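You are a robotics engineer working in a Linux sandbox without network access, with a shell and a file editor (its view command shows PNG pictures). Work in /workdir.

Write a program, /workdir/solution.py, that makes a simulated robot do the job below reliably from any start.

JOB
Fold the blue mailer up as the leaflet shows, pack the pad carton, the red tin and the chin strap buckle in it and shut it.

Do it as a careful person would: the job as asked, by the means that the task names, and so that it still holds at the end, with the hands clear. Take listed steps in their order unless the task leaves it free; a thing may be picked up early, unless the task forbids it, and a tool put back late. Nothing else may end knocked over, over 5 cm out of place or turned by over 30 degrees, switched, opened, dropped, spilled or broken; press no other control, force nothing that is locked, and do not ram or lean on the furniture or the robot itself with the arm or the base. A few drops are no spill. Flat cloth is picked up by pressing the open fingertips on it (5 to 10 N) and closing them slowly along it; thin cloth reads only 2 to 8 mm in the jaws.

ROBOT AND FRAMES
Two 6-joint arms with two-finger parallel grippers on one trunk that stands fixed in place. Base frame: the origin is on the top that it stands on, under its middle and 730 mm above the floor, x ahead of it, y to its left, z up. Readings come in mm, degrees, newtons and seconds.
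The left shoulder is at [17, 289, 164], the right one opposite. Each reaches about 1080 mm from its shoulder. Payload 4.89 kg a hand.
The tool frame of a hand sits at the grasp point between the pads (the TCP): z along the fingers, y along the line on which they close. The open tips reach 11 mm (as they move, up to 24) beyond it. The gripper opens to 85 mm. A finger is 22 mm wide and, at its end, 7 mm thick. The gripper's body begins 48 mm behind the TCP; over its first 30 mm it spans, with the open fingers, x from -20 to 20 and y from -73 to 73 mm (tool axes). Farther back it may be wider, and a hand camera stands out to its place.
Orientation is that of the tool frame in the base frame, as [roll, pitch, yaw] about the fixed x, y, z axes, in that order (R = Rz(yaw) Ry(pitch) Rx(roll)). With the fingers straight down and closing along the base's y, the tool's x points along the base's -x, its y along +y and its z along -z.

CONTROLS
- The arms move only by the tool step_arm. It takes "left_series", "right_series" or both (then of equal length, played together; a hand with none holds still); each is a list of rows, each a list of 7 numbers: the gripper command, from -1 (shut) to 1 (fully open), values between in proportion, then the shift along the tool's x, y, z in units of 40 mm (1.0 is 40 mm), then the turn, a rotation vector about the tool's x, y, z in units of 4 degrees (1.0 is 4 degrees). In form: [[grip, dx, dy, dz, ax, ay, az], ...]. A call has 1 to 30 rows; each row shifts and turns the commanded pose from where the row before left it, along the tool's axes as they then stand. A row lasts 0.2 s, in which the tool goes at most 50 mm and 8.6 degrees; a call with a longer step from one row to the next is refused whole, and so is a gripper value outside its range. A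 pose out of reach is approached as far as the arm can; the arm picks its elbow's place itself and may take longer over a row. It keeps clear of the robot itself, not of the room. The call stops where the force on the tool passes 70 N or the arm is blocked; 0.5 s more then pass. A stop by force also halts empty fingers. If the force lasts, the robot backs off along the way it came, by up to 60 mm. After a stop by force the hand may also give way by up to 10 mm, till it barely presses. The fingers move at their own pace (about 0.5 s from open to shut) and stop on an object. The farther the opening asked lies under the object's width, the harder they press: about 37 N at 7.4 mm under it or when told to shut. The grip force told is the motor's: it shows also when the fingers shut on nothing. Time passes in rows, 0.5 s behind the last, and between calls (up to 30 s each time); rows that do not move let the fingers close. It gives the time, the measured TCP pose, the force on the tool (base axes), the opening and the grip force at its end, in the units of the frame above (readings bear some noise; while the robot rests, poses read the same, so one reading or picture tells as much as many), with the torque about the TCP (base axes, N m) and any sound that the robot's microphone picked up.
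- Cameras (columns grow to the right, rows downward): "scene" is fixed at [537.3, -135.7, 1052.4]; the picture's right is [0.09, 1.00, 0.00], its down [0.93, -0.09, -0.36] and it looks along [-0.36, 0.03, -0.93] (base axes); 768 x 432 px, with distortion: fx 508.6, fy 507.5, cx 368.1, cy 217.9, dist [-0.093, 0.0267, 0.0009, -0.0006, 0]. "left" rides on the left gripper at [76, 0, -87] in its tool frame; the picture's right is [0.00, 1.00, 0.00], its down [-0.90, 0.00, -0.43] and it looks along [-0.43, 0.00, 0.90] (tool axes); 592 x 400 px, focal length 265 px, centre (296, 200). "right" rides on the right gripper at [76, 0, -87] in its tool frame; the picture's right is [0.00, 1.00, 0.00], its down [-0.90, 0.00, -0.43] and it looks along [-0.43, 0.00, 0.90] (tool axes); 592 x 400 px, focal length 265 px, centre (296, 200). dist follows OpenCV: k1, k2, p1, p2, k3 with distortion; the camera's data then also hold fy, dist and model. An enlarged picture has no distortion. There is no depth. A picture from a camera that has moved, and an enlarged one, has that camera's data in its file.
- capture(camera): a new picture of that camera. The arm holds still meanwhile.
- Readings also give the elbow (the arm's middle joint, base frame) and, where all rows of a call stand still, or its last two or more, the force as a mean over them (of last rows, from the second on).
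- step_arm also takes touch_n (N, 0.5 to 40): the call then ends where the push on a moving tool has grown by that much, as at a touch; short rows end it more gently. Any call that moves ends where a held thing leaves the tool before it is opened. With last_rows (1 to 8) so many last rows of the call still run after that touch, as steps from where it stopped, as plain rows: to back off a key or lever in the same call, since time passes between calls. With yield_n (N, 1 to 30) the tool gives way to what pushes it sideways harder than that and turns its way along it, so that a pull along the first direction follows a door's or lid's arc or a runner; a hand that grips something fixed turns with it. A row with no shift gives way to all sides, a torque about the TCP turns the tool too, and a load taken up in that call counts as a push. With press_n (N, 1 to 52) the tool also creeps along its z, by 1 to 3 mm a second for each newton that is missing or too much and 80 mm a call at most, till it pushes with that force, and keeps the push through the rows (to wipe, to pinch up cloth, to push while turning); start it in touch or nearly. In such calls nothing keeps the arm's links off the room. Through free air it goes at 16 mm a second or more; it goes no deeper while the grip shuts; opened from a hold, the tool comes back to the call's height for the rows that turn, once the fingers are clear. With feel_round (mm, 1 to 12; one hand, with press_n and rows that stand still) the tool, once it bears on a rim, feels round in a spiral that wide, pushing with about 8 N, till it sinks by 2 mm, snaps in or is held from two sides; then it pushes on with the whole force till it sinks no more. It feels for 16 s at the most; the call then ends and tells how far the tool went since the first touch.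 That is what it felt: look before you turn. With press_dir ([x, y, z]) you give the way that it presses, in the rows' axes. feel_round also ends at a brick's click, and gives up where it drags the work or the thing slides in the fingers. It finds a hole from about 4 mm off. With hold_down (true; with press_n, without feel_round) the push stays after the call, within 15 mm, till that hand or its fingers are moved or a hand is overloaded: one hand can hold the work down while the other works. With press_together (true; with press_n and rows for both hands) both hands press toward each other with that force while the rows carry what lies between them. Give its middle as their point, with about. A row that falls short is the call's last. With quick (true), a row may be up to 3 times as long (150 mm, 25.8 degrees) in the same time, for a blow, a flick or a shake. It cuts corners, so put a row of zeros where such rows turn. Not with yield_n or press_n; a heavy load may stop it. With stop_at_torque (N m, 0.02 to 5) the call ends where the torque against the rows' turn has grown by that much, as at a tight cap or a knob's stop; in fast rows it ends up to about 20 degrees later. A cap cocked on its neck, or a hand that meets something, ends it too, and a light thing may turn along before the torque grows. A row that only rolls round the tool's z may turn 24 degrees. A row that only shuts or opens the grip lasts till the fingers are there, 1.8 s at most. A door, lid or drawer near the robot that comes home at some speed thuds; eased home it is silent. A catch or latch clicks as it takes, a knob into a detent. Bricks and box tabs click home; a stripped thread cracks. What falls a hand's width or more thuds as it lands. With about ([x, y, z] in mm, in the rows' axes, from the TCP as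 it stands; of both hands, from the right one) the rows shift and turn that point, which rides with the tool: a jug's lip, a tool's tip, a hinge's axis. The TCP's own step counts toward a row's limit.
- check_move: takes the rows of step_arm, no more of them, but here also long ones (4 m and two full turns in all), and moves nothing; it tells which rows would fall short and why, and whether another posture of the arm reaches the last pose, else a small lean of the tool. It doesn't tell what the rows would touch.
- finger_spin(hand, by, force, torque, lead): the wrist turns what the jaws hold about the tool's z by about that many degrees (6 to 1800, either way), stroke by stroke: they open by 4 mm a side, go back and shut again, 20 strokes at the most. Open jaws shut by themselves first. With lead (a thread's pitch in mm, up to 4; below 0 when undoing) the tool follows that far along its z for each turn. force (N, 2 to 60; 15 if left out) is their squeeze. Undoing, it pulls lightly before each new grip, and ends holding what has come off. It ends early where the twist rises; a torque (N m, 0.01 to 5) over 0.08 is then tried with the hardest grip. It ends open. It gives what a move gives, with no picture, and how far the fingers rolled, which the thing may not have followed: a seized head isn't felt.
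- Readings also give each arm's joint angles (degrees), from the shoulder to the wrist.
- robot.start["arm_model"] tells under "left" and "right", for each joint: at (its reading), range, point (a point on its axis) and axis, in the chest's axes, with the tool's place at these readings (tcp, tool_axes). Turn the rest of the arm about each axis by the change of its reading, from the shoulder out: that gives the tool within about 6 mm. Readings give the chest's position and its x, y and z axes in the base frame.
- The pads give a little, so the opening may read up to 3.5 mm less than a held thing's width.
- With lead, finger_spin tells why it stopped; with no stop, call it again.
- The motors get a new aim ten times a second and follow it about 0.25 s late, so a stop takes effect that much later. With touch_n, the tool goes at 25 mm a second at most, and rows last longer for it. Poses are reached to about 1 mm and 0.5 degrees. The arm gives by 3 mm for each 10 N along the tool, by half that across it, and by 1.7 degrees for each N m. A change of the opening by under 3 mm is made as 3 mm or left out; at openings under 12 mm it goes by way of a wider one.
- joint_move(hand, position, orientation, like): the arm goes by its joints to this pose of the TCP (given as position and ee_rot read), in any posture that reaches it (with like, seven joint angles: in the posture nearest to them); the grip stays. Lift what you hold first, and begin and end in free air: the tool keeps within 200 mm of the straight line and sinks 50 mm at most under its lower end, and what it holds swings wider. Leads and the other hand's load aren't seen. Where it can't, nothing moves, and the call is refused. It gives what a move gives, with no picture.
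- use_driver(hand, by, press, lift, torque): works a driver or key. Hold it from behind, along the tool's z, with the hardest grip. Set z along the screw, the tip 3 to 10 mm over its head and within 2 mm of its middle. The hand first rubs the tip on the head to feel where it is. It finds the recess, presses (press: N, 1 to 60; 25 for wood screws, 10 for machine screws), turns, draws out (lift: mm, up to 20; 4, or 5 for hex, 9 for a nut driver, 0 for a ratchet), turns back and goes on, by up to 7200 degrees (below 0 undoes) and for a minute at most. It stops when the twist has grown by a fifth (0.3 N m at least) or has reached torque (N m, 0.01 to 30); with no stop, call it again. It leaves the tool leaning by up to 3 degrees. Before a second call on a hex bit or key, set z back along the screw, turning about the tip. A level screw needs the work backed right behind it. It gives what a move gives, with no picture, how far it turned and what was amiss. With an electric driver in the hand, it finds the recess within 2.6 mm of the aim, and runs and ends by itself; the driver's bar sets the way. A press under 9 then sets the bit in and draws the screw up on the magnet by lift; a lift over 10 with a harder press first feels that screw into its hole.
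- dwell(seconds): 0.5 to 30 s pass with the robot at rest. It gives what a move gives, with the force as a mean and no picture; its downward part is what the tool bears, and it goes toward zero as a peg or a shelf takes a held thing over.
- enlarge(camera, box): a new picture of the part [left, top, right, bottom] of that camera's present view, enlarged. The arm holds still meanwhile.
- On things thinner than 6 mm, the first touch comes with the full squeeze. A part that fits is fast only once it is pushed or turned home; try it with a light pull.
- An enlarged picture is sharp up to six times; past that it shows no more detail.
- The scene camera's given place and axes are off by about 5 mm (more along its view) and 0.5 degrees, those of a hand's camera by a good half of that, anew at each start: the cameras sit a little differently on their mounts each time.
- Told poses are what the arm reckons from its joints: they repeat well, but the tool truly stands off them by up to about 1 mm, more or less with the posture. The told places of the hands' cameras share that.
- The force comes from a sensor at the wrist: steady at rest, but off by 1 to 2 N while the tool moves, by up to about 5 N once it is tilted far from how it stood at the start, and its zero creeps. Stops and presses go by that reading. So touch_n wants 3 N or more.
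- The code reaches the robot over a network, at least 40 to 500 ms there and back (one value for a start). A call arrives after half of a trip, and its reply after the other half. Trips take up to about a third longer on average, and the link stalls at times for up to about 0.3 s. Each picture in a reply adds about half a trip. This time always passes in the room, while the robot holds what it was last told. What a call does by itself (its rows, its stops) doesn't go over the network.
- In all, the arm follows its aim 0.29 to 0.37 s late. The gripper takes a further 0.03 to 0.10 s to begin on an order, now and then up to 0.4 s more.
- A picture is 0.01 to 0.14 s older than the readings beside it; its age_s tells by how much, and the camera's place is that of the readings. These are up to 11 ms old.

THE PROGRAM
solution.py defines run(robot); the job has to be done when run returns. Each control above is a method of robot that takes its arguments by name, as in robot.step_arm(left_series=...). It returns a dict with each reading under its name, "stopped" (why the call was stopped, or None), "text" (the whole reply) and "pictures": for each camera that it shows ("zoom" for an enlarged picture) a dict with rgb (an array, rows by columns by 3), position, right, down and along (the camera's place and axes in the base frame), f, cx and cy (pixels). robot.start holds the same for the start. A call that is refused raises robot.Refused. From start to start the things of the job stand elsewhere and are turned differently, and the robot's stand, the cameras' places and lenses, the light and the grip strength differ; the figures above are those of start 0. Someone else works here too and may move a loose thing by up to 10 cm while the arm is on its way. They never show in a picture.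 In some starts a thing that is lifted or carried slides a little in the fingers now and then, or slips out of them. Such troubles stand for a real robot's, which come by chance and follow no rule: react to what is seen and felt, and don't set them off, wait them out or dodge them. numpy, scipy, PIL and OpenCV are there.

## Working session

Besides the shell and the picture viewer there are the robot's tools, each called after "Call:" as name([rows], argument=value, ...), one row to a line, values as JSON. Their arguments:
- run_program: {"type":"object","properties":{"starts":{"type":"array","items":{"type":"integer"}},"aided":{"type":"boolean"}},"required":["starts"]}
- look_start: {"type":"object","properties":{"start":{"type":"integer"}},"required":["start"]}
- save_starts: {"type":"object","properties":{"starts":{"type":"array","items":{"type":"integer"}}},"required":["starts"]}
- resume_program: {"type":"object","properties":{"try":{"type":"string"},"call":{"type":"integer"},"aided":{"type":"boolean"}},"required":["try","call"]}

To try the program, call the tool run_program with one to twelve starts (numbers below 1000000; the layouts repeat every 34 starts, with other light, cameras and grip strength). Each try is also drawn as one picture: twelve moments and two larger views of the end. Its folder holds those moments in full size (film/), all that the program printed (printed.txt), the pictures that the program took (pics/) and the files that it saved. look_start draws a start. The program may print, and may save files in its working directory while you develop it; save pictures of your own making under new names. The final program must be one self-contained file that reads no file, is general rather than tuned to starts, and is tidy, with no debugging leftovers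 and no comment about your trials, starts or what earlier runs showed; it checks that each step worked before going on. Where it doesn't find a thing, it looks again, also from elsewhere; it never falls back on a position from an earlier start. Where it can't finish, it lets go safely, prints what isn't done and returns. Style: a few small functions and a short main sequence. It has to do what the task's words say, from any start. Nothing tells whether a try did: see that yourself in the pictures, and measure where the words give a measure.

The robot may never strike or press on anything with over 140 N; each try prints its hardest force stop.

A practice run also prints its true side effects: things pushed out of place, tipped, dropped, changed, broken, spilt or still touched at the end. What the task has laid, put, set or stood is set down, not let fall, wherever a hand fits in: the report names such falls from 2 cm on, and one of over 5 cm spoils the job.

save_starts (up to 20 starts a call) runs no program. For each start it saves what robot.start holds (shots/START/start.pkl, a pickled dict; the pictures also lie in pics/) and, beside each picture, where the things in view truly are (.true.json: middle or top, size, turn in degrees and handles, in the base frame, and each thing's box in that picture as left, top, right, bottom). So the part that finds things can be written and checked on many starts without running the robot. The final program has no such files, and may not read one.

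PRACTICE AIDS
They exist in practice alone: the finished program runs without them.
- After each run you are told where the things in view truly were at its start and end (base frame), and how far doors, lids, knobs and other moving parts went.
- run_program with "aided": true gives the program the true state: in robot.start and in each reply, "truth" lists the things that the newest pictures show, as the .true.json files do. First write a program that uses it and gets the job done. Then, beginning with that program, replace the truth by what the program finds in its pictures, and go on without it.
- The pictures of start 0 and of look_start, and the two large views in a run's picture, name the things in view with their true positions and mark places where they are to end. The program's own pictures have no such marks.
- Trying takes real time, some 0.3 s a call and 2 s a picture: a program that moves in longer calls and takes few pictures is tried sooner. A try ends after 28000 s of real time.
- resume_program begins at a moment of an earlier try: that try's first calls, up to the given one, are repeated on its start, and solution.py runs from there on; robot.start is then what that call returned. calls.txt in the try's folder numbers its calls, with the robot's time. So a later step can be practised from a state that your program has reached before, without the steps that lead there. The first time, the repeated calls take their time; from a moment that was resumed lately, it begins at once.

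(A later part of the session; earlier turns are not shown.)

```bash
cd /workdir; cat dev/model.py; cat dev/see.py
```

```text
def blank():
    """The flat mailer's panels as name: (parent, outline); an outline's last side is its crease."""
    both = lambda half: half + [(-u, v) for u, v in half[::-1]]
    panels = {'base': (None, both([(93.3, -56.5), (93.3, 56.5)])),
              'front': ('base', both([(-90, -56.5), (-90, -119)])),
              'back': ('base', both([(90, 56.5), (90, 118.7)])),
              'lid': ('back', both([(82.4, 118.7), (82.4, 229.5)])),
              'tuck': ('lid', both([(78, 229.5), (78, 264), (75, 275), (67, 283), (56, 286)]))}
    ear = [(90, 60), (143, 60), (143, 99.5), (118, 114.5), (90, 116)]
    wing = [(82.4 + p, 118.7 + s) for p, s in ((0, 3), (15, 8), (30, 19), (42, 33), (54, 50), (54, 84.5), (0, 103.5))]
    for side in (-1, 1):
        half = {'front ear': ('front', [(u, -v) for u, v in ear[::-1]]), 'back ear': ('back', ear), 'wing': ('lid', wing),
                'outer': ('base', [(93.3, -58), (156.3, -58), (156.3, 58), (93.3, 58)]),
                'ridge': (('outer', side), [(156.3, -54), (163.2, -54), (163.2, 54), (156.3, 54)]),
                'inner': (('ridge', side), [(163.2, -54), (225, -51), (225, 51), (163.2, 54)])}
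        panels.update({(name, side): (parent, [(side * u, v) for u, v in outline[::side]]) for name, (parent, outline) in half.items()})
    return {name: (parent, A([(u, v, 1.5) for u, v in outline])) for name, (parent, outline) in panels.items()}


def slab(outline):
    """A panel as a solid: its planes' normals and offsets, and which of them are blue rather than cut."""
    ends = np.roll(outline, -1, 0)
    normals = A([unit(np.cross(side, Z)) for side in ends - outline])
    beside = ((outline + ends) / 2 + normals)[:, :2]
    joined = [any(cv2.pointPolygonTest(o[:, :2].astype('f4'), tuple(p), False) > 0 for _, o in PANELS.values()) for p in beside]
    return np.vstack([normals, Z, -Z]), A([*np.sum(normals * outline, 1), 3, 0]), A(joined + [True, True])


def rims():
    """Points along the sides of both faces of all panels, with the side's direction and the panel's number."""
    found = []
    for number, (_, outline) in enumerate(PANELS.values()):
        for a, b in zip(outline, np.roll(outline, -1, 0)):
            n = int(np.linalg.norm(b - a) / 7)
            found += [[*a + (b - a) * (i + .5) / n + face * Z, *unit(b - a), number] for i in range(n) for face in (-1.5, 1.5)]
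    found = A(found)
    return found[:, :3], found[:, 3:6], found[:, 6].astype(int)


PANELS = blank()
SLABS = [slab(outline) for _, outline in PANELS.values()]
RIM, ALONG, OWNER = rims()


def frames(centre, yaw, angles):
    """The panels' turns and shifts from the flat blank's frame to the base frame."""
    out = {None: (rot(Z, yaw), A([centre[0], centre[1], 0.]))}
    for name, (parent, outline) in PANELS.items():
        R, t = out[parent]
        turn = rot(outline[-1] - outline[0], -angles.get(name, 0))
        out[name] = R @ turn, t + R @ (outline[0] - turn @ outline[0])
    return [A([out[name][i] for name in PANELS]) for i in (0, 1)]


def outlines(centre, yaw, angles):
    return [outline @ R.T + t for (_, outline), R, t in zip(PANELS.values(), *frames(centre, yaw, angles))]


def rim_points(box, shift=0):
    Rs, ts = frames(box.c, box.yaw, box.angles)
    return np.einsum('nij,nj->ni', Rs[OWNER], RIM + shift) + ts[OWNER]


def ramp(value, zero, one):
    return np.clip((value - zero) / (one - zero), 0, 1)


class View:
    """A hand camera's picture. The mount's error, a shift (mm) and a turn (degrees), is shared by a hand's pictures."""

    def __init__(self, picture, gap, mount):
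        self.rgb = cv2.GaussianBlur(picture['rgb'].astype('f4'), (0, 0), .6)
        self.position, self.f, self.middle = A(picture['position']), picture['f'], A([picture['cx'], picture['cy']]) - .5
        self.axes, self.mount = A([picture[way] for way in ('right', 'down', 'along')]).T, mount
        row, column = np.indices(self.rgb.shape[:2])
        aside = np.abs(column - self.middle[0])
        self.clear = ((row < 218 + .42 * np.maximum(aside - 110, 0)) | (aside < gap - 18) & (row < 300)).astype('f4')
        red, green, blue = np.moveaxis(self.rgb + 4, 2, 0)
        self.cool, warm, light = (blue - red) / (blue + red), (red - green) / (red + green), red + green + blue
        wood = ((self.cool < -.04) & (self.cool > -.33) & (light > 120)).astype('f4') + 1e-3
        local = lambda image: cv2.blur(image * wood, (151, 151)) / cv2.blur(wood, (151, 151))
        tint, light, yellow = self.cool - local(self.cool), light / local(light), (green - blue) / (green + blue)
        self.blue = ramp(self.cool, .13, .21)
        self.red = ramp(warm, .05, .1) * ramp(warm - 1.5 * yellow, .04, .12)
        self.orange = ramp(tint, -.08, -.16) * ramp(warm - local(warm), .04, .1) * (1 - self.red)
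        self.white = np.maximum(self.orange, ramp(tint, .025, .06) * ramp(light, .45, .65) * (1 - self.blue))
        self.black = np.maximum(self.orange, ramp(tint, .02, .07) * ramp(light, .95, .72) * ramp(self.cool, .3, .2))

    def eye(self):
        return self.position + self.axes @ self.mount[:3]

    def turn(self):
        return self.axes @ Rotation.from_rotvec(self.mount[3:], degrees=True).as_matrix()

    def pixels(self, points):
        d = (points - self.eye()) @ self.turn()
        return self.middle + self.f * d[..., :2] / np.maximum(d[..., 2:], 1)

    def rays(self, pixels):
        return np.insert((pixels - self.middle) / self.f, 2, 1, axis=-1) @ self.turn().T

    def read(self, image, pixels):
        return cv2.remap(image.astype('f4'), pixels.astype('f4'), None, cv2.INTER_LINEAR)

    def plan(self, image, grid):
        """An image of this view laid on a grid of points, and where it is seen at all."""
        pixels = self.pixels(grid)
        return self.read(image, pixels), self.read(self.clear, pixels) > .99

    def shadow(self, points, z):
        """The places at height z that these points hide."""
        eye = self.eye()
        return eye + (points - eye) * (eye[2] - z) / np.maximum(eye[2] - points[:, 2:], 60)


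def grid(x0, x1, y0, y1, z, step):
    x, y = np.meshgrid(np.arange(x0, x1, step), np.arange(y0, y1, step))
    return np.dstack([x, y, x * 0 + z])


def match(shade, points, shapes, yaws, ring, weight=1):
    """Score, place and yaw at which the shapes cover the shade best, with none of it in a ring round them."""
    step, found = points[0, 1, 0] - points[0, 0, 0], []
    for yaw in yaws:
        polygons = [polygon[:, :2] / step for polygon in shapes(yaw)]
        size = int(max(np.abs(polygon).max() for polygon in polygons) + ring / step + 2)
        inside = np.zeros((2 * size + 1,) * 2, np.uint8)
        for polygon in polygons:
            cv2.fillConvexPoly(inside, cv2.convexHull(np.round((polygon + size) * 16).astype(np.int32)), 1, shift=4)
        around = (cv2.distanceTransform(1 - inside, cv2.DIST_L2, 3) <= ring / step) & (inside == 0)
        kernel = cv2.GaussianBlur((inside / inside.sum() - around / around.sum()).astype('f4'), (0, 0), 1.5)
        _, score, _, (i, j) = cv2.minMaxLoc(cv2.filter2D(shade.astype('f4'), -1, kernel) * weight)
        found.append((score, yaw, points[j, i, :2]))
    score, yaw, place = max(found, key=lambda entry: entry[0])
    return score, place, yaw


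def mosaic(views, shade, points):
    """The mean of the views' shades on the grid; a neutral value where none sees it."""
    plans = [view.plan(shade(view), points) for view in views]
    return (sum(plan * seen for plan, seen in plans) + .003) / (sum(seen for _, seen in plans) + .01)


def render(view, pixels, box):
    """The number of the panel that should show at each pixel, and whether it is blue there."""
    rays = view.rays(pixels)
    depth, panel, blue = (np.full(rays.shape[:-1], nothing) for nothing in (np.inf, -1, False))
    for number, ((normals, offsets, printed), R, t) in enumerate(zip(SLABS, *frames(box.c, box.yaw, box.angles))):
        slope = rays @ R @ normals.T + 1e-12
        reach = (offsets - normals @ ((view.eye() - t) @ R)) / slope
        enter = np.where(slope < 0, reach, 0)
        hit = enter.max(-1) < np.minimum(np.where(slope > 0, reach, np.inf).min(-1), depth)
        depth[hit], panel[hit], blue[hit] = enter[hit].max(-1), number, printed[enter[hit].argmax(-1)]
    return panel, blue


def visible_rim(view, box):
    """The rim points at which the blue should end in a view: their numbers, their pixels and the ways out there."""
    pixels, ahead = view.pixels(rim_points(box)), view.pixels(rim_points(box, ALONG))
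    out = (ahead - pixels)[:, ::-1] * [1, -1] / (np.linalg.norm(ahead - pixels, axis=1, keepdims=True) + 1e-9)
    panel, blue = render(view, pixels[:, None] + out[:, None] * [[-3], [-.3], [.3], [3]], box)
    flip = ~blue[:, 1]
    out[flip], blue[flip] = -out[flip], blue[flip, ::-1]
    good = blue[:, 0] & blue[:, 1] & ~blue[:, 2] & (panel[:, 1:3] == OWNER[:, None]).any(1)
    good &= (view.read(view.clear, pixels[:, None] + out[:, None] * [[-4], [4]]) > .99).all(1)
    return np.flatnonzero(good), pixels[good], out[good]


def rim_offsets(view, pixels, out, reach):
    """How far out from each pixel the nearest end of the blue lies; nan where there is none within reach."""
    if not len(pixels):
        return np.zeros(0)
    offsets = np.arange(-reach - 2, reach + 2.1, .5)
    line = pixels[:, None] + out[:, None] * offsets[:, None]
    blue = view.read(view.blue, line) > .5
    drop = np.maximum(-np.gradient(view.read(view.rgb[..., 2] - view.rgb[..., 0], line), axis=1), 0) ** 2
    ends = blue[:, :-4] & blue[:, 2:-2] & blue[:, 3:-1] & ~blue[:, 4:]
    nearest = np.where(ends, np.abs(offsets[4:]), 99).argmin(1)
    drop *= np.abs(offsets - offsets[4:][nearest, None]) < 2.1
    return np.where(ends.any(1), drop @ offsets / (drop.sum(1) + 1e-6), np.nan)


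def fit(box, views, mounts=(), reaches=(12, 8, 5, 3, 2)):
    """Fits the box's place, its loose creases (those not at 0 or 90) and the mounts given to the edges seen.
    Gives the panel of each rim point that should show and whether it does."""
    names = [name for name in box.angles if box.angles[name] % 90]
    x = start = np.hstack([box.c[:2], box.yaw, [box.angles[name] for name in names], *mounts])
    sure = np.hstack([[.03] * 3, [.15] * len(names), [.3, .3, .3, 2, 2, 2] * len(mounts)])
    def misses(x):
        box.place(x[:2], x[2])
        box.angles.update(zip(names, x[3:]))
        for mount, values in zip(mounts, x[3 + len(names):].reshape(-1, 6)):
            mount[:] = values
        points = rim_points(box)
        return np.hstack([np.sum((view.pixels(points[numbers]) - pixels) * out, 1) - offset
                          for view, (numbers, pixels, out), offset in zip(views, marks, offsets)])
    def costs(x):
        miss = np.nan_to_num(misses(x)) * 3 / reach
        return np.hstack([np.sign(miss) * np.sqrt(np.log1p(miss ** 2)), (x - start) * sure])
    for reach in reaches:
        marks = [visible_rim(view, box) for view in views]
        offsets = [rim_offsets(view, pixels, out, reach) for view, (_, pixels, out) in zip(views, marks)]
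        x = least_squares(costs, x, max_nfev=12).x
        agrees = np.abs(misses(x)) < 1.5
    return OWNER[np.hstack([numbers for numbers, _, _ in marks])], agrees


def picture(arms, hand):
    return View(arms.robot.capture(camera=hand)['pictures'][hand], arms.now[hand + '_finger_gap'], arms.mount[hand])


def survey(arms, again=0):
    """Pictures of the whole table from both hands, each from several sides; from other places each time again."""
    arms.move({hand: [above(arms.here(hand), 380), (A([430, SIGN[hand] * 250 - 40, 380]), DOWN, 85)] for hand in HANDS})
    views = []
    for hand, sign in SIGN.items():
        for x, y, z, heading, tilt in ((290, 190, 300, -90, 15), (310, 60, 180, 180, 0), (260, 60, 250, 90, 0), (400, 220, 330, 15, 20)):
            pose = grip((x + 12 * again, sign * (y - 15 * again) - 40, max(z, 280) if again else z, sign * (heading - 10 * again), tilt), 85)
            arms.go(hand, pose, pose)
            views.append(picture(arms, hand))
    return views


def cover_blue(box, view):
    """Moves the box to where its silhouette roughly covers the blue in a view."""
    gain = cv2.resize((view.blue - .5) * view.clear, None, fx=.25, fy=.25, interpolation=cv2.INTER_AREA)
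    def loss(x):
        covered = np.zeros(gain.shape, np.uint8)
        for outline in outlines(x[:2], x[2], box.angles):
            cv2.fillConvexPoly(covered, np.int32(view.pixels(outline) * 4), 1, shift=4)
        return -gain[covered > 0].sum()
    x = A([*box.c[:2], box.yaw])
    for size in (1, .4):
        x = minimize(loss, x, method='Nelder-Mead', options={'initial_simplex': x + size * np.eye(4, 3) * [50, 50, 20], 'xatol': .5, 'fatol': 9}).x
    box.place(x[:2], x[2])


def refit(box, view):
    """Fits the box to one view, from afar if need be; gives how far it has moved, or None if it does not show."""
    centre, yaw, angles = box.c, box.yaw, dict(box.angles)
    for afar in (False, True):
        if afar:
            cover_blue(box, view)
        box.owners, box.agrees = fit(box, [view])
        if box.agrees.sum() > max(.45 * len(box.agrees), 25):
            return np.linalg.norm(box.c - centre) + 2 * abs(box.yaw - yaw)
        box.place(centre, yaw)
        box.angles.update(angles)


def look(arms, box, hand, u=60):
    """Fits the box anew to a picture from above; gives the picture. Fails if the box is being held in a wrong place."""
    held = other(hand) in arms.pressed
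    if not held:
        stand_off(arms, other(hand))
    rise(arms, hand)
    for v, z in ((25, 0), (25, 0), (0, 60), (45, 40), (25, 0)):
        pose = box.at([box.side(hand) * u, v, HIGH + z], tool(-Z, -Y), 85)
        arms.go(hand, pose, pose)
        view = picture(arms, hand)
        moved = refit(box, view)
        lookinfo(arms,box,hand,moved)
        if moved is not None and moved < 20:
            return view
        if held:
            break
    raise Failed('the mailer is not where it should be')


def find_blank(box, views):
    points = grid(-250, 560, -550, 500, 3, 5)
    score, place, yaw = match(mosaic(views, lambda view: view.blue, points), points,
                              lambda yaw: outlines((0, 0), yaw, {}), range(0, 360, 3), 20)
    box.place(place, yaw)
    return score


def find_edge(views):
    """The x of the table's far edge."""
    points = grid(280, 500, -400, 400, 0, 2)
    cool = mosaic(views, lambda view: np.minimum(view.cool, .08), points)
    return points[0, np.median(cool[:, 6:] - cool[:, :-6], 0).argmax() + 3, 0]
```

```bash
cd /workdir; cat dev/items.py
```

```text
LIFT = A([0, 0, 24, 0, 0])


class Item:
    """A thing to pack: its size, that of its plain body, its colour as a whole and one that it shows somewhere."""

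    def __init__(self, name, length, width, body=None, colour=None, mark=None, slot=None):
        self.name, self.length, self.width, self.body, self.colour, self.mark = name, length, width, body, colour, mark
        self.slot, self.round, self.c, self.yaw = slot, length == width, None, 0

    def hand(self):
        return HANDS[int(self.c[1] < -60)]

    def outline(self, centre, yaw, size=None):
        corners = [(cos(a), sin(a), 0) for a in range(0, 360, 20)] if self.round else [(1, 1, 0), (-1, 1, 0), (-1, -1, 0), (1, -1, 0)]
        return A(corners) * (size or (self.length, self.width, 0)) / 2 @ rot(Z, yaw).T + [*centre[:2], 0]


def locate(view, item, area, edge):
    """Score, place and yaw of an item's best match within an area (x from, to, y from, to)."""
    def find(area, z, step, shape, yaws, ring):
        points = grid(area[0] - 72, area[1] + 72, area[2] - 72, area[3] + 72, z, step)
        (shade, seen), (marks, _) = (view.plan(getattr(view, colour), points) for colour in (item.colour, item.mark))
        weight = ramp(cv2.blur(marks * seen, (60 // step,) * 2), 0, .008) * np.pad(seen[72 // step:-72 // step, 72 // step:-72 // step], 72 // step)
        floor = seen & (points[..., 0] > edge)
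        shade[floor] += (.5 - shade[floor]) * shade[floor].sum() / (floor.sum() + 1)
        return match(np.where(seen, shade, .5), points, lambda yaw: [shape(yaw)], [0] if item.round else yaws, ring, weight)
    def silhouette(yaw):
        foot = item.outline((x, y), yaw, item.body)
        return np.vstack([foot, view.shadow(foot + item.body[2] * Z, 0)]) - [x, y, 0]
    _, (x, y), yaw = find(area, 8, 4, lambda yaw: item.outline((0, 0), yaw), range(0, 180, 15), 14)
    return find((x - 16, x + 16, y - 16, y + 16), 0, 1, silhouette, yaw + np.arange(-20, 21, 1.5), 6)


def grip(pose, gap=0):
    """The waypoint for a pose: x, y, height of the item's foot, the camera's heading, the hand's lean that way."""
    x, y, z, heading, tilt = pose
    way = rot(Z, heading) @ X
    return A([x, y, z + 4.5 + 11 * sin(abs(tilt))]), lean(way, tilt, way), gap


def swing(hand, *poses):
    """The poses on a way that curves round the arm's own foot."""
    x0, y0, _ = SHOULDER[hand]
    def polar(x, y, z, heading, tilt):
        angle = np.degrees(np.arctan2(y - y0, x - x0))
        return angle, np.hypot(x - x0, y - y0), z, wrap(heading - angle, -150 * SIGN[hand]), tilt
    steps = [polar(*poses[0])]
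    for pose in poses[1:]:
        n = 2 + int(np.max(np.abs(np.subtract(polar(*pose), steps[-1])) / [8, 40, 40, 14, 14]))
        steps += list(np.linspace(steps[-1], polar(*pose), n)[1:])
    return [A([x0 + r * cos(a), y0 + r * sin(a), z, a + turn, tilt]) for a, r, z, turn, tilt in steps]


def balls(*rods):
    """Centres and radii of balls strung along rods (end, end, radius)."""
    return np.vstack([np.column_stack([np.linspace(a, b, 9), [radius] * 9]) for a, b, radius in rods])


def apart(a, b):
    return (cdist(a[:, :3], b[:, :3]) - a[:, 3:] - b[:, 3]).min()


def slack(hand, pose, box):
    """How far (mm) the arm in this pose keeps from itself, its joints' ends, the pole, the wall, the vice and the mailer."""
    (tip, R, _), edge = grip(pose), box.edge
    sign, shoulder, wrist = SIGN[hand], SHOULDER[hand], tip - 260 * R[:, 2]
    ahead = rot(Z, bearing(hand, tip, R)) @ X
    across = np.cross(ahead, Z) * sign
    link = unit(np.cross(across, R[:, 2])) * sign
    out, up = (wrist - 100 * link - shoulder) @ np.column_stack([ahead, Z])
    bend = np.degrees(np.arccos(np.clip((out ** 2 + up ** 2 - 425 ** 2 - 392 ** 2) / (2 * 425 * 392), -1, 1)))
    rise = np.degrees(np.arctan2(out, up) - np.arctan2(392 * sin(bend), 425 + 392 * cos(bend)))
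    elbow = shoulder + 425 * (ahead * sin(rise) + Z * cos(rise))
    roll = np.degrees(np.arctan2(R[:, 1] @ link, -R[:, 0] @ link))
    on = lambda x, y, z: tip + R @ A([x, y, z])
    near = balls((shoulder - 150 * Z, shoulder, 95), (shoulder, shoulder + 150 * across, 84),
                 (shoulder + 138 * across, elbow + 138 * across, 86))
    far = balls((wrist - 100 * link - 162 * across, wrist - 100 * link - 70 * across, 42), (wrist - 20 * link, wrist + 40 * link, 42),
                (wrist, on(0, 0, -123), 40), (on(0, -50, -86), on(0, 50, -86), 28), (on(0, -25, -12), on(0, 25, -12), 21),
                (on(40, 0, -138), on(78, 0, -110), 21), (on(-48, 0, -148), on(-48, 0, -128), 20))
    room = balls((0 * Z, 70 * Z, 60), (0 * Z, 400 * Z, 25), ([edge - 55, 378, 216], [edge + 115, 378, 216], 10),
                 ([edge - 20, 460, 230], [edge + 80, 460, 230], 50), ([-100, -170, 100], [-100, 170, 100], 10))
    behind = min(elbow[0], (elbow + 150 * across)[0]) - 85 - (edge - 700)
    jaws = balls((on(0, -45, -45), on(0, 45, -45), 22), (on(-25, 0, -5), on(25, 0, -5), 26))
    return min(apart(near, far[18:]), apart(far, room), apart(np.vstack([far[27:], jaws]), box.standing), behind, 6 * (159 - bend), 5 * (bend - 15), 3 * (170 - abs(roll)))


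def gate(hand, edge):
    """The pose beside the folding place by which a hand leaves for its side of the table and returns."""
    return A([edge - GL[0], GL[1], GL[2], 198, 15] if hand == 'left' else [edge - GR[0], GR[1], GR[2], 198, 15])


GL, GR = [150, 85, 120], [75, -215, 120]


def backed(pose, mm):
    tip, R, _ = grip(pose)
    return pose - [*(R[:, 2] * mm), 0, 0]


def holds(item):
    """Poses and widths by which to take an item, the best first. Only the first kind fits into the box."""
    turns = range(0, 360, 20) if item.round else (0, 180, 90, 270)
    found = [(A([*item.c, 0, item.yaw + turn, tilt]), item.length if turn % 180 else item.width)
             for tilt in (15, 25, 35, -35, -45) for turn in turns]
    return sorted(found, key=lambda hold: abs(hold[0][4]) + 40 * (hold[1] > item.width))


def finger_room(pose, width, others):
    """How far the open fingers keep from other items."""
    tip, R, _ = grip(pose)
    fingers = [tip + side * R[:, 1] * (width / 2 + 12) + along * rot(Z, pose[3]) @ X for side in (-1, 1) for along in (-11, 0, 20)]
    gaps = [-cv2.pointPolygonTest(o.outline(o.c, o.yaw)[:, :2].astype('f4'), tuple(f[:2]), True) for o in others for f in fingers]
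    return 2 * min(gaps, default=99)


def free_floor(shapes):
    """Gives a function that tells how far an outline keeps from these outlines, seen from above."""
    cell = lambda points: np.clip(np.round(points[:, :2] / 4 + [75, 190]).astype(np.int32), 0, [249, 379])
    free = np.ones((380, 250), np.uint8)
    for shape in shapes:
        cv2.fillPoly(free, [cell(shape)], 0)
    far = np.minimum(cv2.distanceTransform(free, cv2.DIST_L2, 5).T, 99) * 4
    return lambda outline: far[tuple(cell(np.vstack([outline, (outline + np.roll(outline, 1, 0)) / 2])).T)].min()


def best(options, rating, enough):
    """The first option that is rated well enough, or else the best one; with its rating."""
    rated = [(-99, 1, None)]
    for option in options:
        rated.append((rating(option), -len(rated), option))
        if rated[-1][0] >= enough:
            break
    return max(rated)[::2]


def way_slack(hand, box, *poses):
    return min(slack(hand, pose, box) for pose in swing(hand, *poses))


def access(hand, box, pose):
    """The slack in a pose and on the way from it to the gate."""
    there = slack(hand, pose, box)
    return there if there < -20 else way_slack(hand, box, pose, backed(pose, 90), gate(hand, box.edge))


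def choose_rest(item, pose, width, others, far, box, packing):
    """Where to set a held item down: out of the way, or else where it can be gripped anew for packing."""
    hand, near = item.hand(), free_floor([o.outline(o.c, o.yaw) for o in others])
    turns = range(0, 360, 60) if item.round else (0, 180) if width == item.width else (90, 270)
    def rating(to):
        outline = item.outline(to, item.yaw + to[3] - pose[3])
        if far(outline) < 16 or near(outline) < 36 or outline[:, 0].max() > box.edge - 15 or slack(hand, to, box) < 7:
            return -99
        if packing and all(access(hand, box, A([*to[:3], to[3] + turn, 15])) < 12 for turn in turns):
            return -99
        return min(way_slack(hand, box, pose + LIFT, to + LIFT), access(hand, box, to))
    options = [A([x, y * SIGN[hand], 0, pose[3] + turn, pose[4]])
               for x in np.arange(box.edge - 55, 5, -20) for y in range(140, 461, 20) for turn in range(-150, 181, 30)]
    aim = gate(hand, box.edge) if packing else pose
    options.sort(key=lambda to: np.hypot(*(to - aim)[:2]) + abs(to[3] - pose[3]) / 2)
    return best(options, rating, min(7, slack(hand, pose + LIFT, box) - 2))


def choose_hold(item, others, far, box, packing):
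    """A hold that the arm can reach, and the place of rest that it leads to: none if it leads straight into the box."""
    points = rim_points(box)[::5]
    box.standing = np.vstack([np.insert(points[points[:, 2] > 20], 3, 2, axis=1), [0, 0, 0, 0]])
    rating = lambda hold: min(finger_room(*hold, others), access(item.hand(), box, hold[0]))
    ranked = sorted([(min(rating(hold), 7), hold) for hold in holds(item)], key=lambda rated: -rated[0])
    for room, (pose, width) in ranked:
        if packing and room > 3 and pose[4] == 15 and width == item.width:
            return pose, width, None
    for room, (pose, width) in ranked[:8]:
        way, to = choose_rest(item, pose, width, others, far, box, packing)
        if way > min(room, 5) - 4 and room > -25:
            return pose, width, to
    raise Failed(f'the {item.name} is out of reach')


def follow(arms, hand, gap, *poses, **options):
    return arms.go(hand, *[grip(pose, gap) for pose in swing(hand, *poses)], **options)


def find_item(box, item, views, area):
    score, place, yaw = max((locate(view, item, area, box.edge) for view in views), key=lambda found: found[0])
    log('  find',item.name,round(score,2),place,yaw)
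    if score > .38:
        item.c, item.yaw = place, yaw
    return score > .38


def spot(arms, box, hand, item, centre, reach):
    return find_item(box, item, [picture(arms, hand)], np.repeat(centre[:2], 2) + reach * A([-1, 1, -1, 1]))


def search(arms, box, item, views=()):
    """Finds an item anywhere on the table, in the pictures given or in new ones from other places."""
    for attempt in range(3):
        if find_item(box, item, views or survey(arms, attempt + 1), (-30, box.edge, -530, 530)):
            return
        views = ()
    raise Failed(f'the {item.name} is nowhere to be seen')


def holding(arms, hand, width):
    return -12 < arms.now[hand + '_finger_gap'] - width < 4


def take(arms, box, item, hand, pose, width):
    """Looks at an item again from close by and grips it; gives the pose, or None if the plan has to be made anew."""
    gap, door, was = min(width + 24, 85), gate(hand, box.edge), (item.c, item.yaw)
    stand_off(arms, other(hand))
    travel(arms, HIGH, **{hand: grip(door, gap)})
    follow(arms, hand, gap, door, backed(pose, 90), backed(pose, 90))
    if not spot(arms, box, hand, item, item.c, 120):
        item.c = None
        return None
    shift, turn = item.c - was[0], 0 if item.round else wrap(2 * (item.yaw - was[1])) / 2
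    if np.hypot(*shift) > 12 or abs(turn) > 12:
        return None
    pose = pose + [*shift, 0, turn, 0]
    arms.go(hand, grip(backed(pose, 70), gap), grip(backed(pose, 32), gap), mm=20)
    if not arms.go(hand, grip(pose, gap), mm=5, touch_n=6):
        arms.go(hand, *[grip(pose, width - 16)] * 3)
        show(arms,box,f"gripped {arms.now[hand+'_finger_force']}",hand[0])
        if holding(arms, hand, width):
            return pose
    arms.go(hand, *[arms.here(hand, gap=gap)] * 2, grip(backed(pose, 90), gap), mm=20)


def set_down(arms, hand, width, play, *poses):
    """Carries the held item along the poses and lowers it at the last till it touches; tells whether it got there."""
    to = poses[-1]
    follow(arms, hand, width - 16, *poses[:-1], to + LIFT, mm=30)
    arrived = holding(arms, hand, width)
    if arrived:
        arms.go(hand, grip(to + LIFT / 2, width - 16), mm=15)
        arms.go(hand, grip(to - LIFT / 6, width - 16), mm=2, touch_n=5)
        arms.go(hand, *[arms.here(hand, Z * .5, min(width + play, 85))] * 3)
    arms.go(hand, *[grip(backed(to, mm), arms.gap[hand]) for mm in (30, 90, 90)], mm=20)
    return arrived


def put_in(arms, box, item, hand, pose):
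    """Sets an item down where the hand fits into the box, then pushes it aside to make room for the next."""
    inside = lambda u, v, z: A([*(box.c + box.R @ [u, v, 0])[:2], z, box.yaw - 90, 15])
    u, v, end = item.slot
    if set_down(arms, hand, item.width, 8, pose, backed(pose, 90), gate(hand, box.edge), inside(u, v - 22, 95), inside(u, v, 3)) and end != u:
        behind = np.sign(end - u) * (item.width / 2 + 7.5)
        start = inside(u - 1.25 * behind, v, 3)
        arms.go(hand, *[grip(backed(start, 90))] * 2, grip(backed(start, 25)), mm=20)
        if not arms.go(hand, grip(start), mm=5, touch_n=6):
            arms.go(hand, grip(inside(end - behind, v, 3)), grip(start), mm=8)
        arms.go(hand, grip(backed(start, 90)), mm=20)


def handle(arms, box, item, others, far, packing):
    """One go at moving an item: out of the way, or into the box. Ends with the item found again."""
    hand = item.hand()
    pose, width, to = choose_hold(item, others, far, box, packing)
    log('hold',item.name,pose,width,to)
    held = take(arms, box, item, hand, pose, width)
    if held is not None and to is None:
        put_in(arms, box, item, hand, held)
        view = look(arms, box, hand, 25, 35)
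        seen = find_item(box, item, [view], np.repeat(box.c[:2], 2) + [-110, 110, -110, 110])
    else:
        seen = item.c is not None
        if held is not None:
            set_down(arms, hand, width, 20, held, held + LIFT, to)
            seen, pose = spot(arms, box, hand, item, to, 120), to
        follow(arms, hand, arms.gap[hand], backed(pose, 90), gate(hand, box.edge))
    if not seen:
        search(arms, box, item)


def clear_way(arms, box, items):
    """Moves the items out of the area that the blank sweeps on its way to the folding place."""
    start, end = box.c[:2], A([box.edge - 80, -60])
    far = free_floor([shape for t in np.linspace(0, 1, 6) for shape in outlines(start + t * (end - start), box.yaw, {})] +
                     [shape for yaw in np.arange(box.yaw, -73, -5) for shape in outlines(end, yaw, {'front': 85})])
    for _ in range(12):
        in_way = [item for item in items if far(item.outline(item.c, item.yaw)) < 10]
        if not in_way:
            return
        handle(arms, box, in_way[0], [item for item in items if item is not in_way[0]], far, False)
    raise Failed('the way for the mailer is not clear')


def pack(arms, box, item, others):
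    far = free_floor([Item('box', 330, 260).outline(box.c, box.yaw)])
    for _ in range(8):
        handle(arms, box, item, others, far, True)
        if (np.abs((item.c - box.c[:2]) @ box.R[:2, :2]) < [75, 45]).all():
            return
    raise Failed(f'the {item.name} is not in the box')
```

```bash
cd /workdir; cat dev/fold.py dev/lid.py
```

```text
class Box:
    """The mailer's frame: x along the front wall, y towards the lid."""

    def __init__(self, centre=(0, 0), yaw=0):
        self.angles = {}
        self.place(centre, yaw)

    def place(self, centre, yaw):
        self.c, self.yaw, self.R = A([centre[0], centre[1], 0.]), yaw, rot(Z, yaw)

    def at(self, tip, R, gap=0):
        return self.c + self.R @ A(tip, float), self.R @ R, gap

    def hand(self, side):
        return HANDS[int(side * self.R[1, 0] < 0)]

    def side(self, hand):
        return 1 if hand == self.hand(1) else -1


def wall(end, angle):
    """Foot, direction upwards and inner normal of the front (-1) or back (1) wall."""
    return A([0, end * 56.5, 1.5]), end * Y * cos(angle) + Z * sin(angle), Z * cos(angle) - end * Y * sin(angle)


def against(point, push, R):
    """The place of shut fingertips that push on a point of a panel."""
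    return point - push * (np.abs(push @ R[:, :2]) @ [11, 7.5]), R


def above(point, height):
    return A([point[0][0], point[0][1], height]), *point[1:]


def leave(arms, hand, *shifts):
    """Takes a pressing hand off its work, into free air."""
    arms.go(hand, *[arms.here(hand, shift) for shift in shifts], mm=20)
    arms.sync(hand)
    arms.pressed.discard(hand)


def travel(arms, height, **goals):
    """Up, across and down to 15 mm short of each goal, the rest slowly."""
    for hand in arms.pressed & set(goals):
        leave(arms, hand, 30 * Z)
    ways = {h: [above(arms.here(h), max(height, arms.here(h)[0][2])), above(goal, max(height, goal[0][2])), above(goal, goal[0][2] + 15)]
            for h, goal in goals.items()}
    arms.move(ways)
    arms.sync(*goals)
    arms.move({h: [goal] for h, goal in goals.items()}, mm=6)


def hold(arms, box, hand, x, y, R, height=100, newtons=35):
    travel(arms, max(height, arms.here(hand)[0][2]), **{hand: box.at([x, y, 8], R)})
    arms.press(hand, -Z, newtons, *[arms.here(hand)] * 5, hold_down=True)


def hold_side(arms, box, side):
    hold(arms, box, box.hand(side), side * 190, 0, lean(side * X + 1.5 * Y, 24 if side > 0 else 20, side * X), newtons=45)


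def hold_base(arms, box, side):
    hold(arms, box, box.hand(side), side * 45, -8, lean(side * X, 15, side * X), newtons=46)


def rise(arms, hand):
    if hand in arms.pressed:
        leave(arms, hand, 30 * Z)
    if arms.here(hand)[0][2] < HIGH - 5:
        arms.go(hand, above(arms.here(hand), HIGH))


def stand_off(arms, hand):
    place = A([460, 300, HIGH] if hand == 'left' else [430, -320, HIGH])
    if np.linalg.norm(arms.here(hand)[0] - place) > 5:
        rise(arms, hand)
        arms.go(hand, (place, DOWN, 0))


def pry(arms, box, hand, point, push, arm, newtons, R):
    """Lifts a flat panel by a fingertip pushed against its cut edge; arm leads from the crease to it."""
    start = A(point) - push * 11
    travel(arms, 100, **{hand: box.at(start - push * 8 + 3.5 * Z, R)})
    arms.go(hand, arms.here(hand, -7 * Z), mm=.7, touch_n=4)
    arms.go(hand, arms.here(hand, .4 * Z), arms.here(hand, .4 * Z + box.R @ push * 4), mm=4)
    arms.press(hand, box.R @ push, newtons, *[arms.here(hand)] * 7)
    show(arms,box,'edge')
    turn = lambda a: box.R @ rot(np.cross(arm, Z), a)
    for a in range(0, 75, 15):
        way = [arms.here(hand, (turn(b) - turn(a)) @ arm) for b in range(a + 3, a + 16, 3)]
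        arms.press(hand, turn(a + 5) @ push, newtons, *way)
    show(arms,box,'pry')


def sweep(box, hinge, flat, up, reach, R):
    """The fingertips' waypoint on a panel's outer face, by its angle and a distance from it."""
    def at(angle, off=0):
        out, push = flat * cos(angle) + up * sin(angle), up * cos(angle) - flat * sin(angle)
        return box.at(*against(hinge + reach * out - (1.5 + off) * push, push, R(angle)))
    return at


def overfold(arms, box, hand, at, first, top, last):
    """Folds a panel well past its place, so that it springs back to it."""
    arms.go(hand, *[at(a) for a in np.linspace(first, top, int((top - first) / 8))], mm=15)
    arms.wait(5)
    show(arms,box,'top')
    arms.go(hand, *[at(a) for a in np.linspace(top, last, int((top - last) / 10))], mm=15)
    show(arms,box,'back')


def raise_front(arms, box, side):
    hand = box.hand(side)
    stand_off(arms, hand)
    hold(arms, box, other(hand), -side * 35, 15, lean(.4 * Y - side * X, 18, -side * X), newtons=48)
    look(arms, box, hand)
    pry(arms, box, hand, [side * 27, -119, 0], Y, -62.5 * Y, 14, tool(-Z, Y))
    leave(arms, hand, box.R @ [0, -20, 8], box.R @ [0, -55, -5])
    hold(arms, box, other(hand), -side * 65, 38, lean(.3 * Y - side * X, 15, -side * X), height=30)
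    R = tool(-wall(-1, 55)[1], Y)
    at = sweep(box, A([side * 40, -56.5, 1.5]), -Y, Z, 48, lambda angle: R)
    arms.go(hand, box.at([side * 40, -135, 20], R))
    overfold(arms, box, hand, at, 40, 155, 65)
    arms.go(hand, box.at([side * 40, -115, 60], R))


def slide(arms, box, hand, centre, to):
    side = box.side(hand)
    foot, up, inward = wall(-1, 85)
    grasp = lambda r, gap: box.at(foot + side * 30 * X + r * up, tool(-up, side * X), gap)
    travel(arms, 110, **{hand: grasp(85, 40)})
    arms.go(hand, grasp(30, 40), mm=20)
    arms.go(hand, grasp(30, 0), grasp(30, 0), grasp(30, 0))
    show(arms,box,'gripped')
    way = [grasp(30, 0)]
    yaws = np.linspace(box.yaw, to, 2 + int(abs(to - box.yaw) / 20))
    for yaw in yaws:
        box.place(centre, yaw)
        way.append(grasp(30, 0))
    arms.go(hand, *way, mm=25, deg=6)
    show(arms,box,'turned')
    arms.go(hand, grasp(30, 30), grasp(30, 30), grasp(30, 30), grasp(110, 30))


def raise_back(arms, box):
    hand = box.hand(1)
    def at(angle, x, back=0):
        foot, up, inward = wall(1, angle)
        R = tool(-wall(1, min(angle - 47, 50))[1] - .55 * X, X)
        reach = np.interp(angle, [0, 50], [62, 45])
        return box.at(*against(foot + x * X + reach * up - (1.5 + back) * inward, inward, R))
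    arms.go(hand, box.at([220, 120, 130], tool(-Z, X)))
    hold(arms, box, other(hand), -50, -22, lean(-X, 15, -X))
    arms.go(hand, box.at([260, 170, -20], tool(-wall(1, -10)[1] - .55 * X, X)), at(0, 200, 45), at(0, 40, 45), at(0, 40, 15))
    show(arms,box,'under')
    arms.go(hand, *[at(a, 40 - a / 2.5) for a in range(0, 91, 15)], mm=10)
    arms.wait(2)
    show(arms,box,'back 90')
    arms.go(hand, *[at(a, 5) for a in (70, 50, 30)], at(30, -40), mm=12)
    show(arms,box,'back off')
    hold_side(arms, box, -1)
    overfold(arms, box, hand, lambda a: at(a, -40), 45, 160, 65)
    arms.go(hand, at(65, -40, 40), at(90, 220, 70))
    show(arms,box,'back off')


def fold_ears(arms, box, side):
    hand = box.hand(side)
    for end in (-1, 1):
        foot, up, inward = wall(end, 85)
        def R(angle):
            out = side * X if end < 0 else rot(-side * Z, np.clip(angle, 0, 90)) @ X * side
            return tool(-Z - side * X * .18 - out * (0 if end < 0 else np.interp(angle, [15, 80], [.45, .2])), out)
        at = sweep(box, foot + side * 90 * X + 36 * up, side * X, inward, 38, R)
        clear = lambda point, mm: (point[0] - point[1][:, 2] * mm, *point[1:])
        travel(arms, 100, **{hand: clear(at(-15, 12), 60)})
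        arms.go(hand, at(-15, 12))
        overfold(arms, box, hand, at, -15, 152, 70)
        arms.go(hand, clear(at(70), 60))
        show(arms,box,'ear off')


def nudge_walls(arms, box, side):
    """Brings the front and back walls to the inner end of their creases' play."""
    hand = box.hand(side)
    R = tool(-Z, side * X)
    for end, x, reach, height in ((1, 128, 128, 230),):
        at = sweep(box, A([side * x, end * 56.5, 1.5]), end * Y, Z, reach, lambda angle: R)
        start = at(90, 5 + reach * .5)
        travel(arms, height, **{hand: start})
        arms.go(hand, at(87), at(87), mm=12)
        show(arms,box,'nudge')
        arms.go(hand, at(90, 30), above(at(90, 30), height))
        show(arms,box,'nudged')


def take_front(arms, box, side, angle):
    """Grips the front wall from one side; gives the grip's place and axes."""
    hand = box.hand(side)
    foot, up, inward = wall(-1, angle)
    axis = unit(up + side * X * .45)
    point, R = foot + side * 28 * X + 34 * up, tool(-axis, side * X)
    travel(arms, max(100, arms.here(hand)[0][2]), **{hand: box.at(point + 50 * axis, R, 30)})
    arms.go(hand, box.at(point, R, 30), mm=20)
    arms.go(hand, box.at(point, R, 0), box.at(point, R, 0))
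    show(arms,box,'gripped')
    return point, R


def let_go(arms, hand):
    arms.sync(hand)
    arms.pressed.discard(hand)
    arms.go(hand, *[arms.here(hand, gap=25)] * 3, arms.here(hand, -60 * arms.aim[hand][1][:, 2], 25), mm=20)


def tilt_side(arms, box, side):
    """Takes the front wall and tips the box over, so that the table creases an outer side wall."""
    hand = box.hand(-side)
    point, R = take_front(arms, box, -side, 86 if side < 0 else 88)
    hinge = A([side * 93.3, 0, 1.5])
    def at(angle):
        turn = rot(Y, side * angle)
        return box.at(hinge + turn @ (point - hinge) + [-side * angle, 0, min(angle / 3, 3)], turn @ R)
    arms.go(hand, *[at(a) for a in np.linspace(5, 62, 12)], mm=15, deg=5); show(arms,box,'tilt')
    arms.wait(3)
    arms.go(hand, *[at(a) for a in (55, 45, 35, 25, 15, 9, 5, 2, 0)], mm=15, deg=5); show(arms,box,'level')
    arms.press(hand, -Z, 15, *[arms.here(hand)] * 5, hold_down=True); show(arms,box,'held')


def raise_side(arms, box, side):
    """Stands the side flap up and creases it along the top of the wall."""
    hand = box.hand(side)
    def at(x, z, tilt=14):
        R = lean(side * X, tilt, -side * X)
        return box.at(A([side * x, 0, z]) - R[:, 0] * 11, R)
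    travel(arms, 130, **{hand: at(228, 35, 8)})
    arms.go(hand, *[at(*p) for p in ((203, 45), (182, 77), (155, 98), (123, 111), (96, 112), (97, 82), (78, 79), (62, 75), (55, 69))], mm=12)
    show(arms,box,'raised')
    arms.go(hand, at(100, 100, 8), at(180, 100, 0))


def roll_side(arms, box, side):
    """Rolls the inner wall over the ears with one finger while the other backs the outer wall."""
    hand = box.hand(side)
    S=lambda t: show(arms,box,t+f" f{arms.now[hand+'_finger_force']:.0f}",hand[0])
    def at(x, z, tilt=0, gap=45):
        R = lean(side * X, tilt, -Y)
        return box.at(A([side * x, 0, z]) - R[:, 1] * np.sign(R[0, 1]) * side * gap / 2, R, gap)
    arms.go(hand, at(230, 80)); S('out')
    arms.go(hand, at(192, 72, 12), at(150, 58, 22), at(125, 55, 22), at(97, 55, 22), mm=12); S('in')
    arms.go(hand, at(96, 52), at(96, 28), mm=4, deg=3); S('down')
    arms.go(hand, *[at(95.5, 28, 0, gap) for gap in (35, 35, 25, 25, 17, 17, 10, 10)]); S('pinch')
    arms.go(hand, arms.here(hand, gap=0)); S('shut')
    arms.press(hand, -Z, 42, *[arms.here(hand)] * 8); S('drag')
    let_go(arms, hand); S('off')


def press_ridge(arms, box, side):
    hand = box.hand(side)
    R = tool(-Z, -Y)
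    arms.go(hand, box.at([side * 89, 0, 90], R), box.at([side * 89, 0, 90], R))
    arms.go(hand, box.at([side * 89, 0, 72], R), mm=6)
    arms.press(hand, -Z, 18, *[arms.here(hand)] * 10); show(arms,box,'ridge')
    leave(arms, hand, 30 * Z); show(arms,box,'off')

PT, PW = 18, 30


def lid_point(lid, tuck=0, reach=0, off=0):
    """A point of the tuck, by the lid's angle from upright, the tuck's own and the way along and off it."""
    way = lambda angle: Z * cos(angle) - Y * sin(angle)
    return A([0, 58.3, 63.8]) + 110.8 * way(lid) + reach * way(lid + tuck) + off * way(lid + tuck - 90)


def fold_tuck(arms, box, side):
    """Takes the tuck by its end and turns it over."""
    hand = box.hand(side)
    def at(angle, gap=0, back=0):
        R = rot(X, angle - 2) @ tool(-side * X * cos(PT) - Z * sin(PT), Z)
        return box.at(lid_point(-2, angle, 21) + side * 52 * X - back * R[:, 2], R, gap)
    travel(arms, 240, **{hand: at(0, 30, 70)})
    arms.go(hand, at(0, 30), mm=20)
    arms.go(hand, at(0), at(0)); show(arms,box,'tuck gripped')
    arms.go(hand, *[at(a) for a in range(10, 121, 10)], deg=5); show(arms,box,'tuck top')
    arms.wait(3)
    arms.go(hand, *[at(a) for a in range(110, 69, -10)], deg=5); show(arms,box,'tuck back')
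    arms.go(hand, at(70, 25), at(70, 25), at(70, 25), at(70, 25, 110), mm=20); show(arms,box,'tuck off')


def fold_wing(arms, box, side):
    """Sweeps a wing round with one finger and squeezes it against the lid, which the other backs."""
    hand = box.hand(side)
    R = tool(-side * X * cos(PW) - Z * sin(PW), Z)
    def at(out, ahead, gap=50):
        """The waypoint by the leading finger's pad, measured from the wing's crease."""
        return box.at(A([side * (82.4 + out), 60.5 - ahead + gap / 2, 120]) - 11 * R[:, 0], R, gap)
    arc = lambda a: at(40 * cos(a) + 1.5 * sin(a), 40 * sin(a) - 7.5 * (a < 90) - 1.5 * cos(a))
    travel(arms, 250, **{hand: at(36, -22)}); show(arms,box,'wing start')
    for a in (0,30,60,85,110,125):
        arms.go(hand, *([arc(a-15)] if a else []), arc(a), mm=6); show(arms,box,f'wing {a}')
    arms.go(hand, at(-42, 33, 38), mm=6); show(arms,box,'wing')
    arms.go(hand, *[at(-42, 19, 20.5)] * 3); show(arms,box,'wing top')
    arms.wait(4); show(arms,box,'wing top')
    arms.go(hand, at(-42, 33, 38), at(-42, 33, 38), arc(125), arc(110), at(15, 40), above(at(20, 40), 200), mm=12); show(arms,box,'wing off')


def hold_ridge(arms, box, side):
    hand = box.hand(side)
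    travel(arms, HIGH, **{hand: box.at([side * 98, -15, 70], lean(side * X, 18, side * X))})
    arms.press(hand, -Z, 35, *[arms.here(hand)] * 5, hold_down=True); show(arms,box,'ridge held')


def shut_lid(arms, box, side):
    """One finger pushes the lid down while the other leads the tuck in behind the front wall."""
    hand = box.hand(side)
    def at(lid, tuck, behind, clear=0, lift=0):
        rear, front = lid_point(lid, 0, -behind, 1.5), lid_point(lid, tuck, 28, 1.5)
        R = tool(np.cross(X, front - rear), side * X)
        return box.at((rear + front) / 2 + side * 15 * X - lift * R[:, 2], R, np.linalg.norm(front - rear) + clear)
    travel(arms, 240, **{hand: at(-2, 67, 12, 14, 25)})
    arms.go(hand, at(-2, 67, 12, 14, 3), mm=6); show(arms,box,'over')
    for p in ((5, 70, 12), (15, 72, 14), (30, 80, 18), (42, 92, 22), (52, 106, 26), (58, 114, 28), (64, 112, 26), (69, 107, 23), (73, 101, 20)):
        arms.go(hand, at(*p), mm=6, deg=4); show(arms,box,f'shut {p}')
    R = tool(-Z, side * X)
    top = lambda a, gap: box.at(lid_point(a, 0, -20, 1.5) + side * 15 * X - gap / 2 * Y, R, gap)
    arms.go(hand, top(73, 50), top(80, 50), top(87, 50), mm=5, deg=4); show(arms,box,'down')
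    arms.go(hand, above(top(87, 50), 110)); show(arms,box,'off')
    arms.go(hand, box.at([side * 15, -42, 110], R), box.at([side * 15, -42, 110], R), box.at([side * 15, -42, 76], R), mm=10)
    for n in (6,12):
        arms.press(hand, -Z, n, *[arms.here(hand)] * 10); show(arms,box,'pressed')
    leave(arms, hand, 15 * Z, 70 * Z); show(arms,box,'off')


def turn_box(arms, box, hand, grip, centre, yaw):
    way = []
    start = box.c[:2], box.yaw
    for t in np.linspace(0, 1, 2 + int(abs(yaw - box.yaw) / 15)):
        box.place(start[0] + t * (centre - start[0]), start[1] + t * (yaw - start[1]))
        way.append(box.at(*grip))
    arms.go(hand, *way, mm=20, deg=5)
    arms.press(hand, -Z, 8, *[arms.here(hand)] * 5, hold_down=True); show(arms,box,'turned')
```

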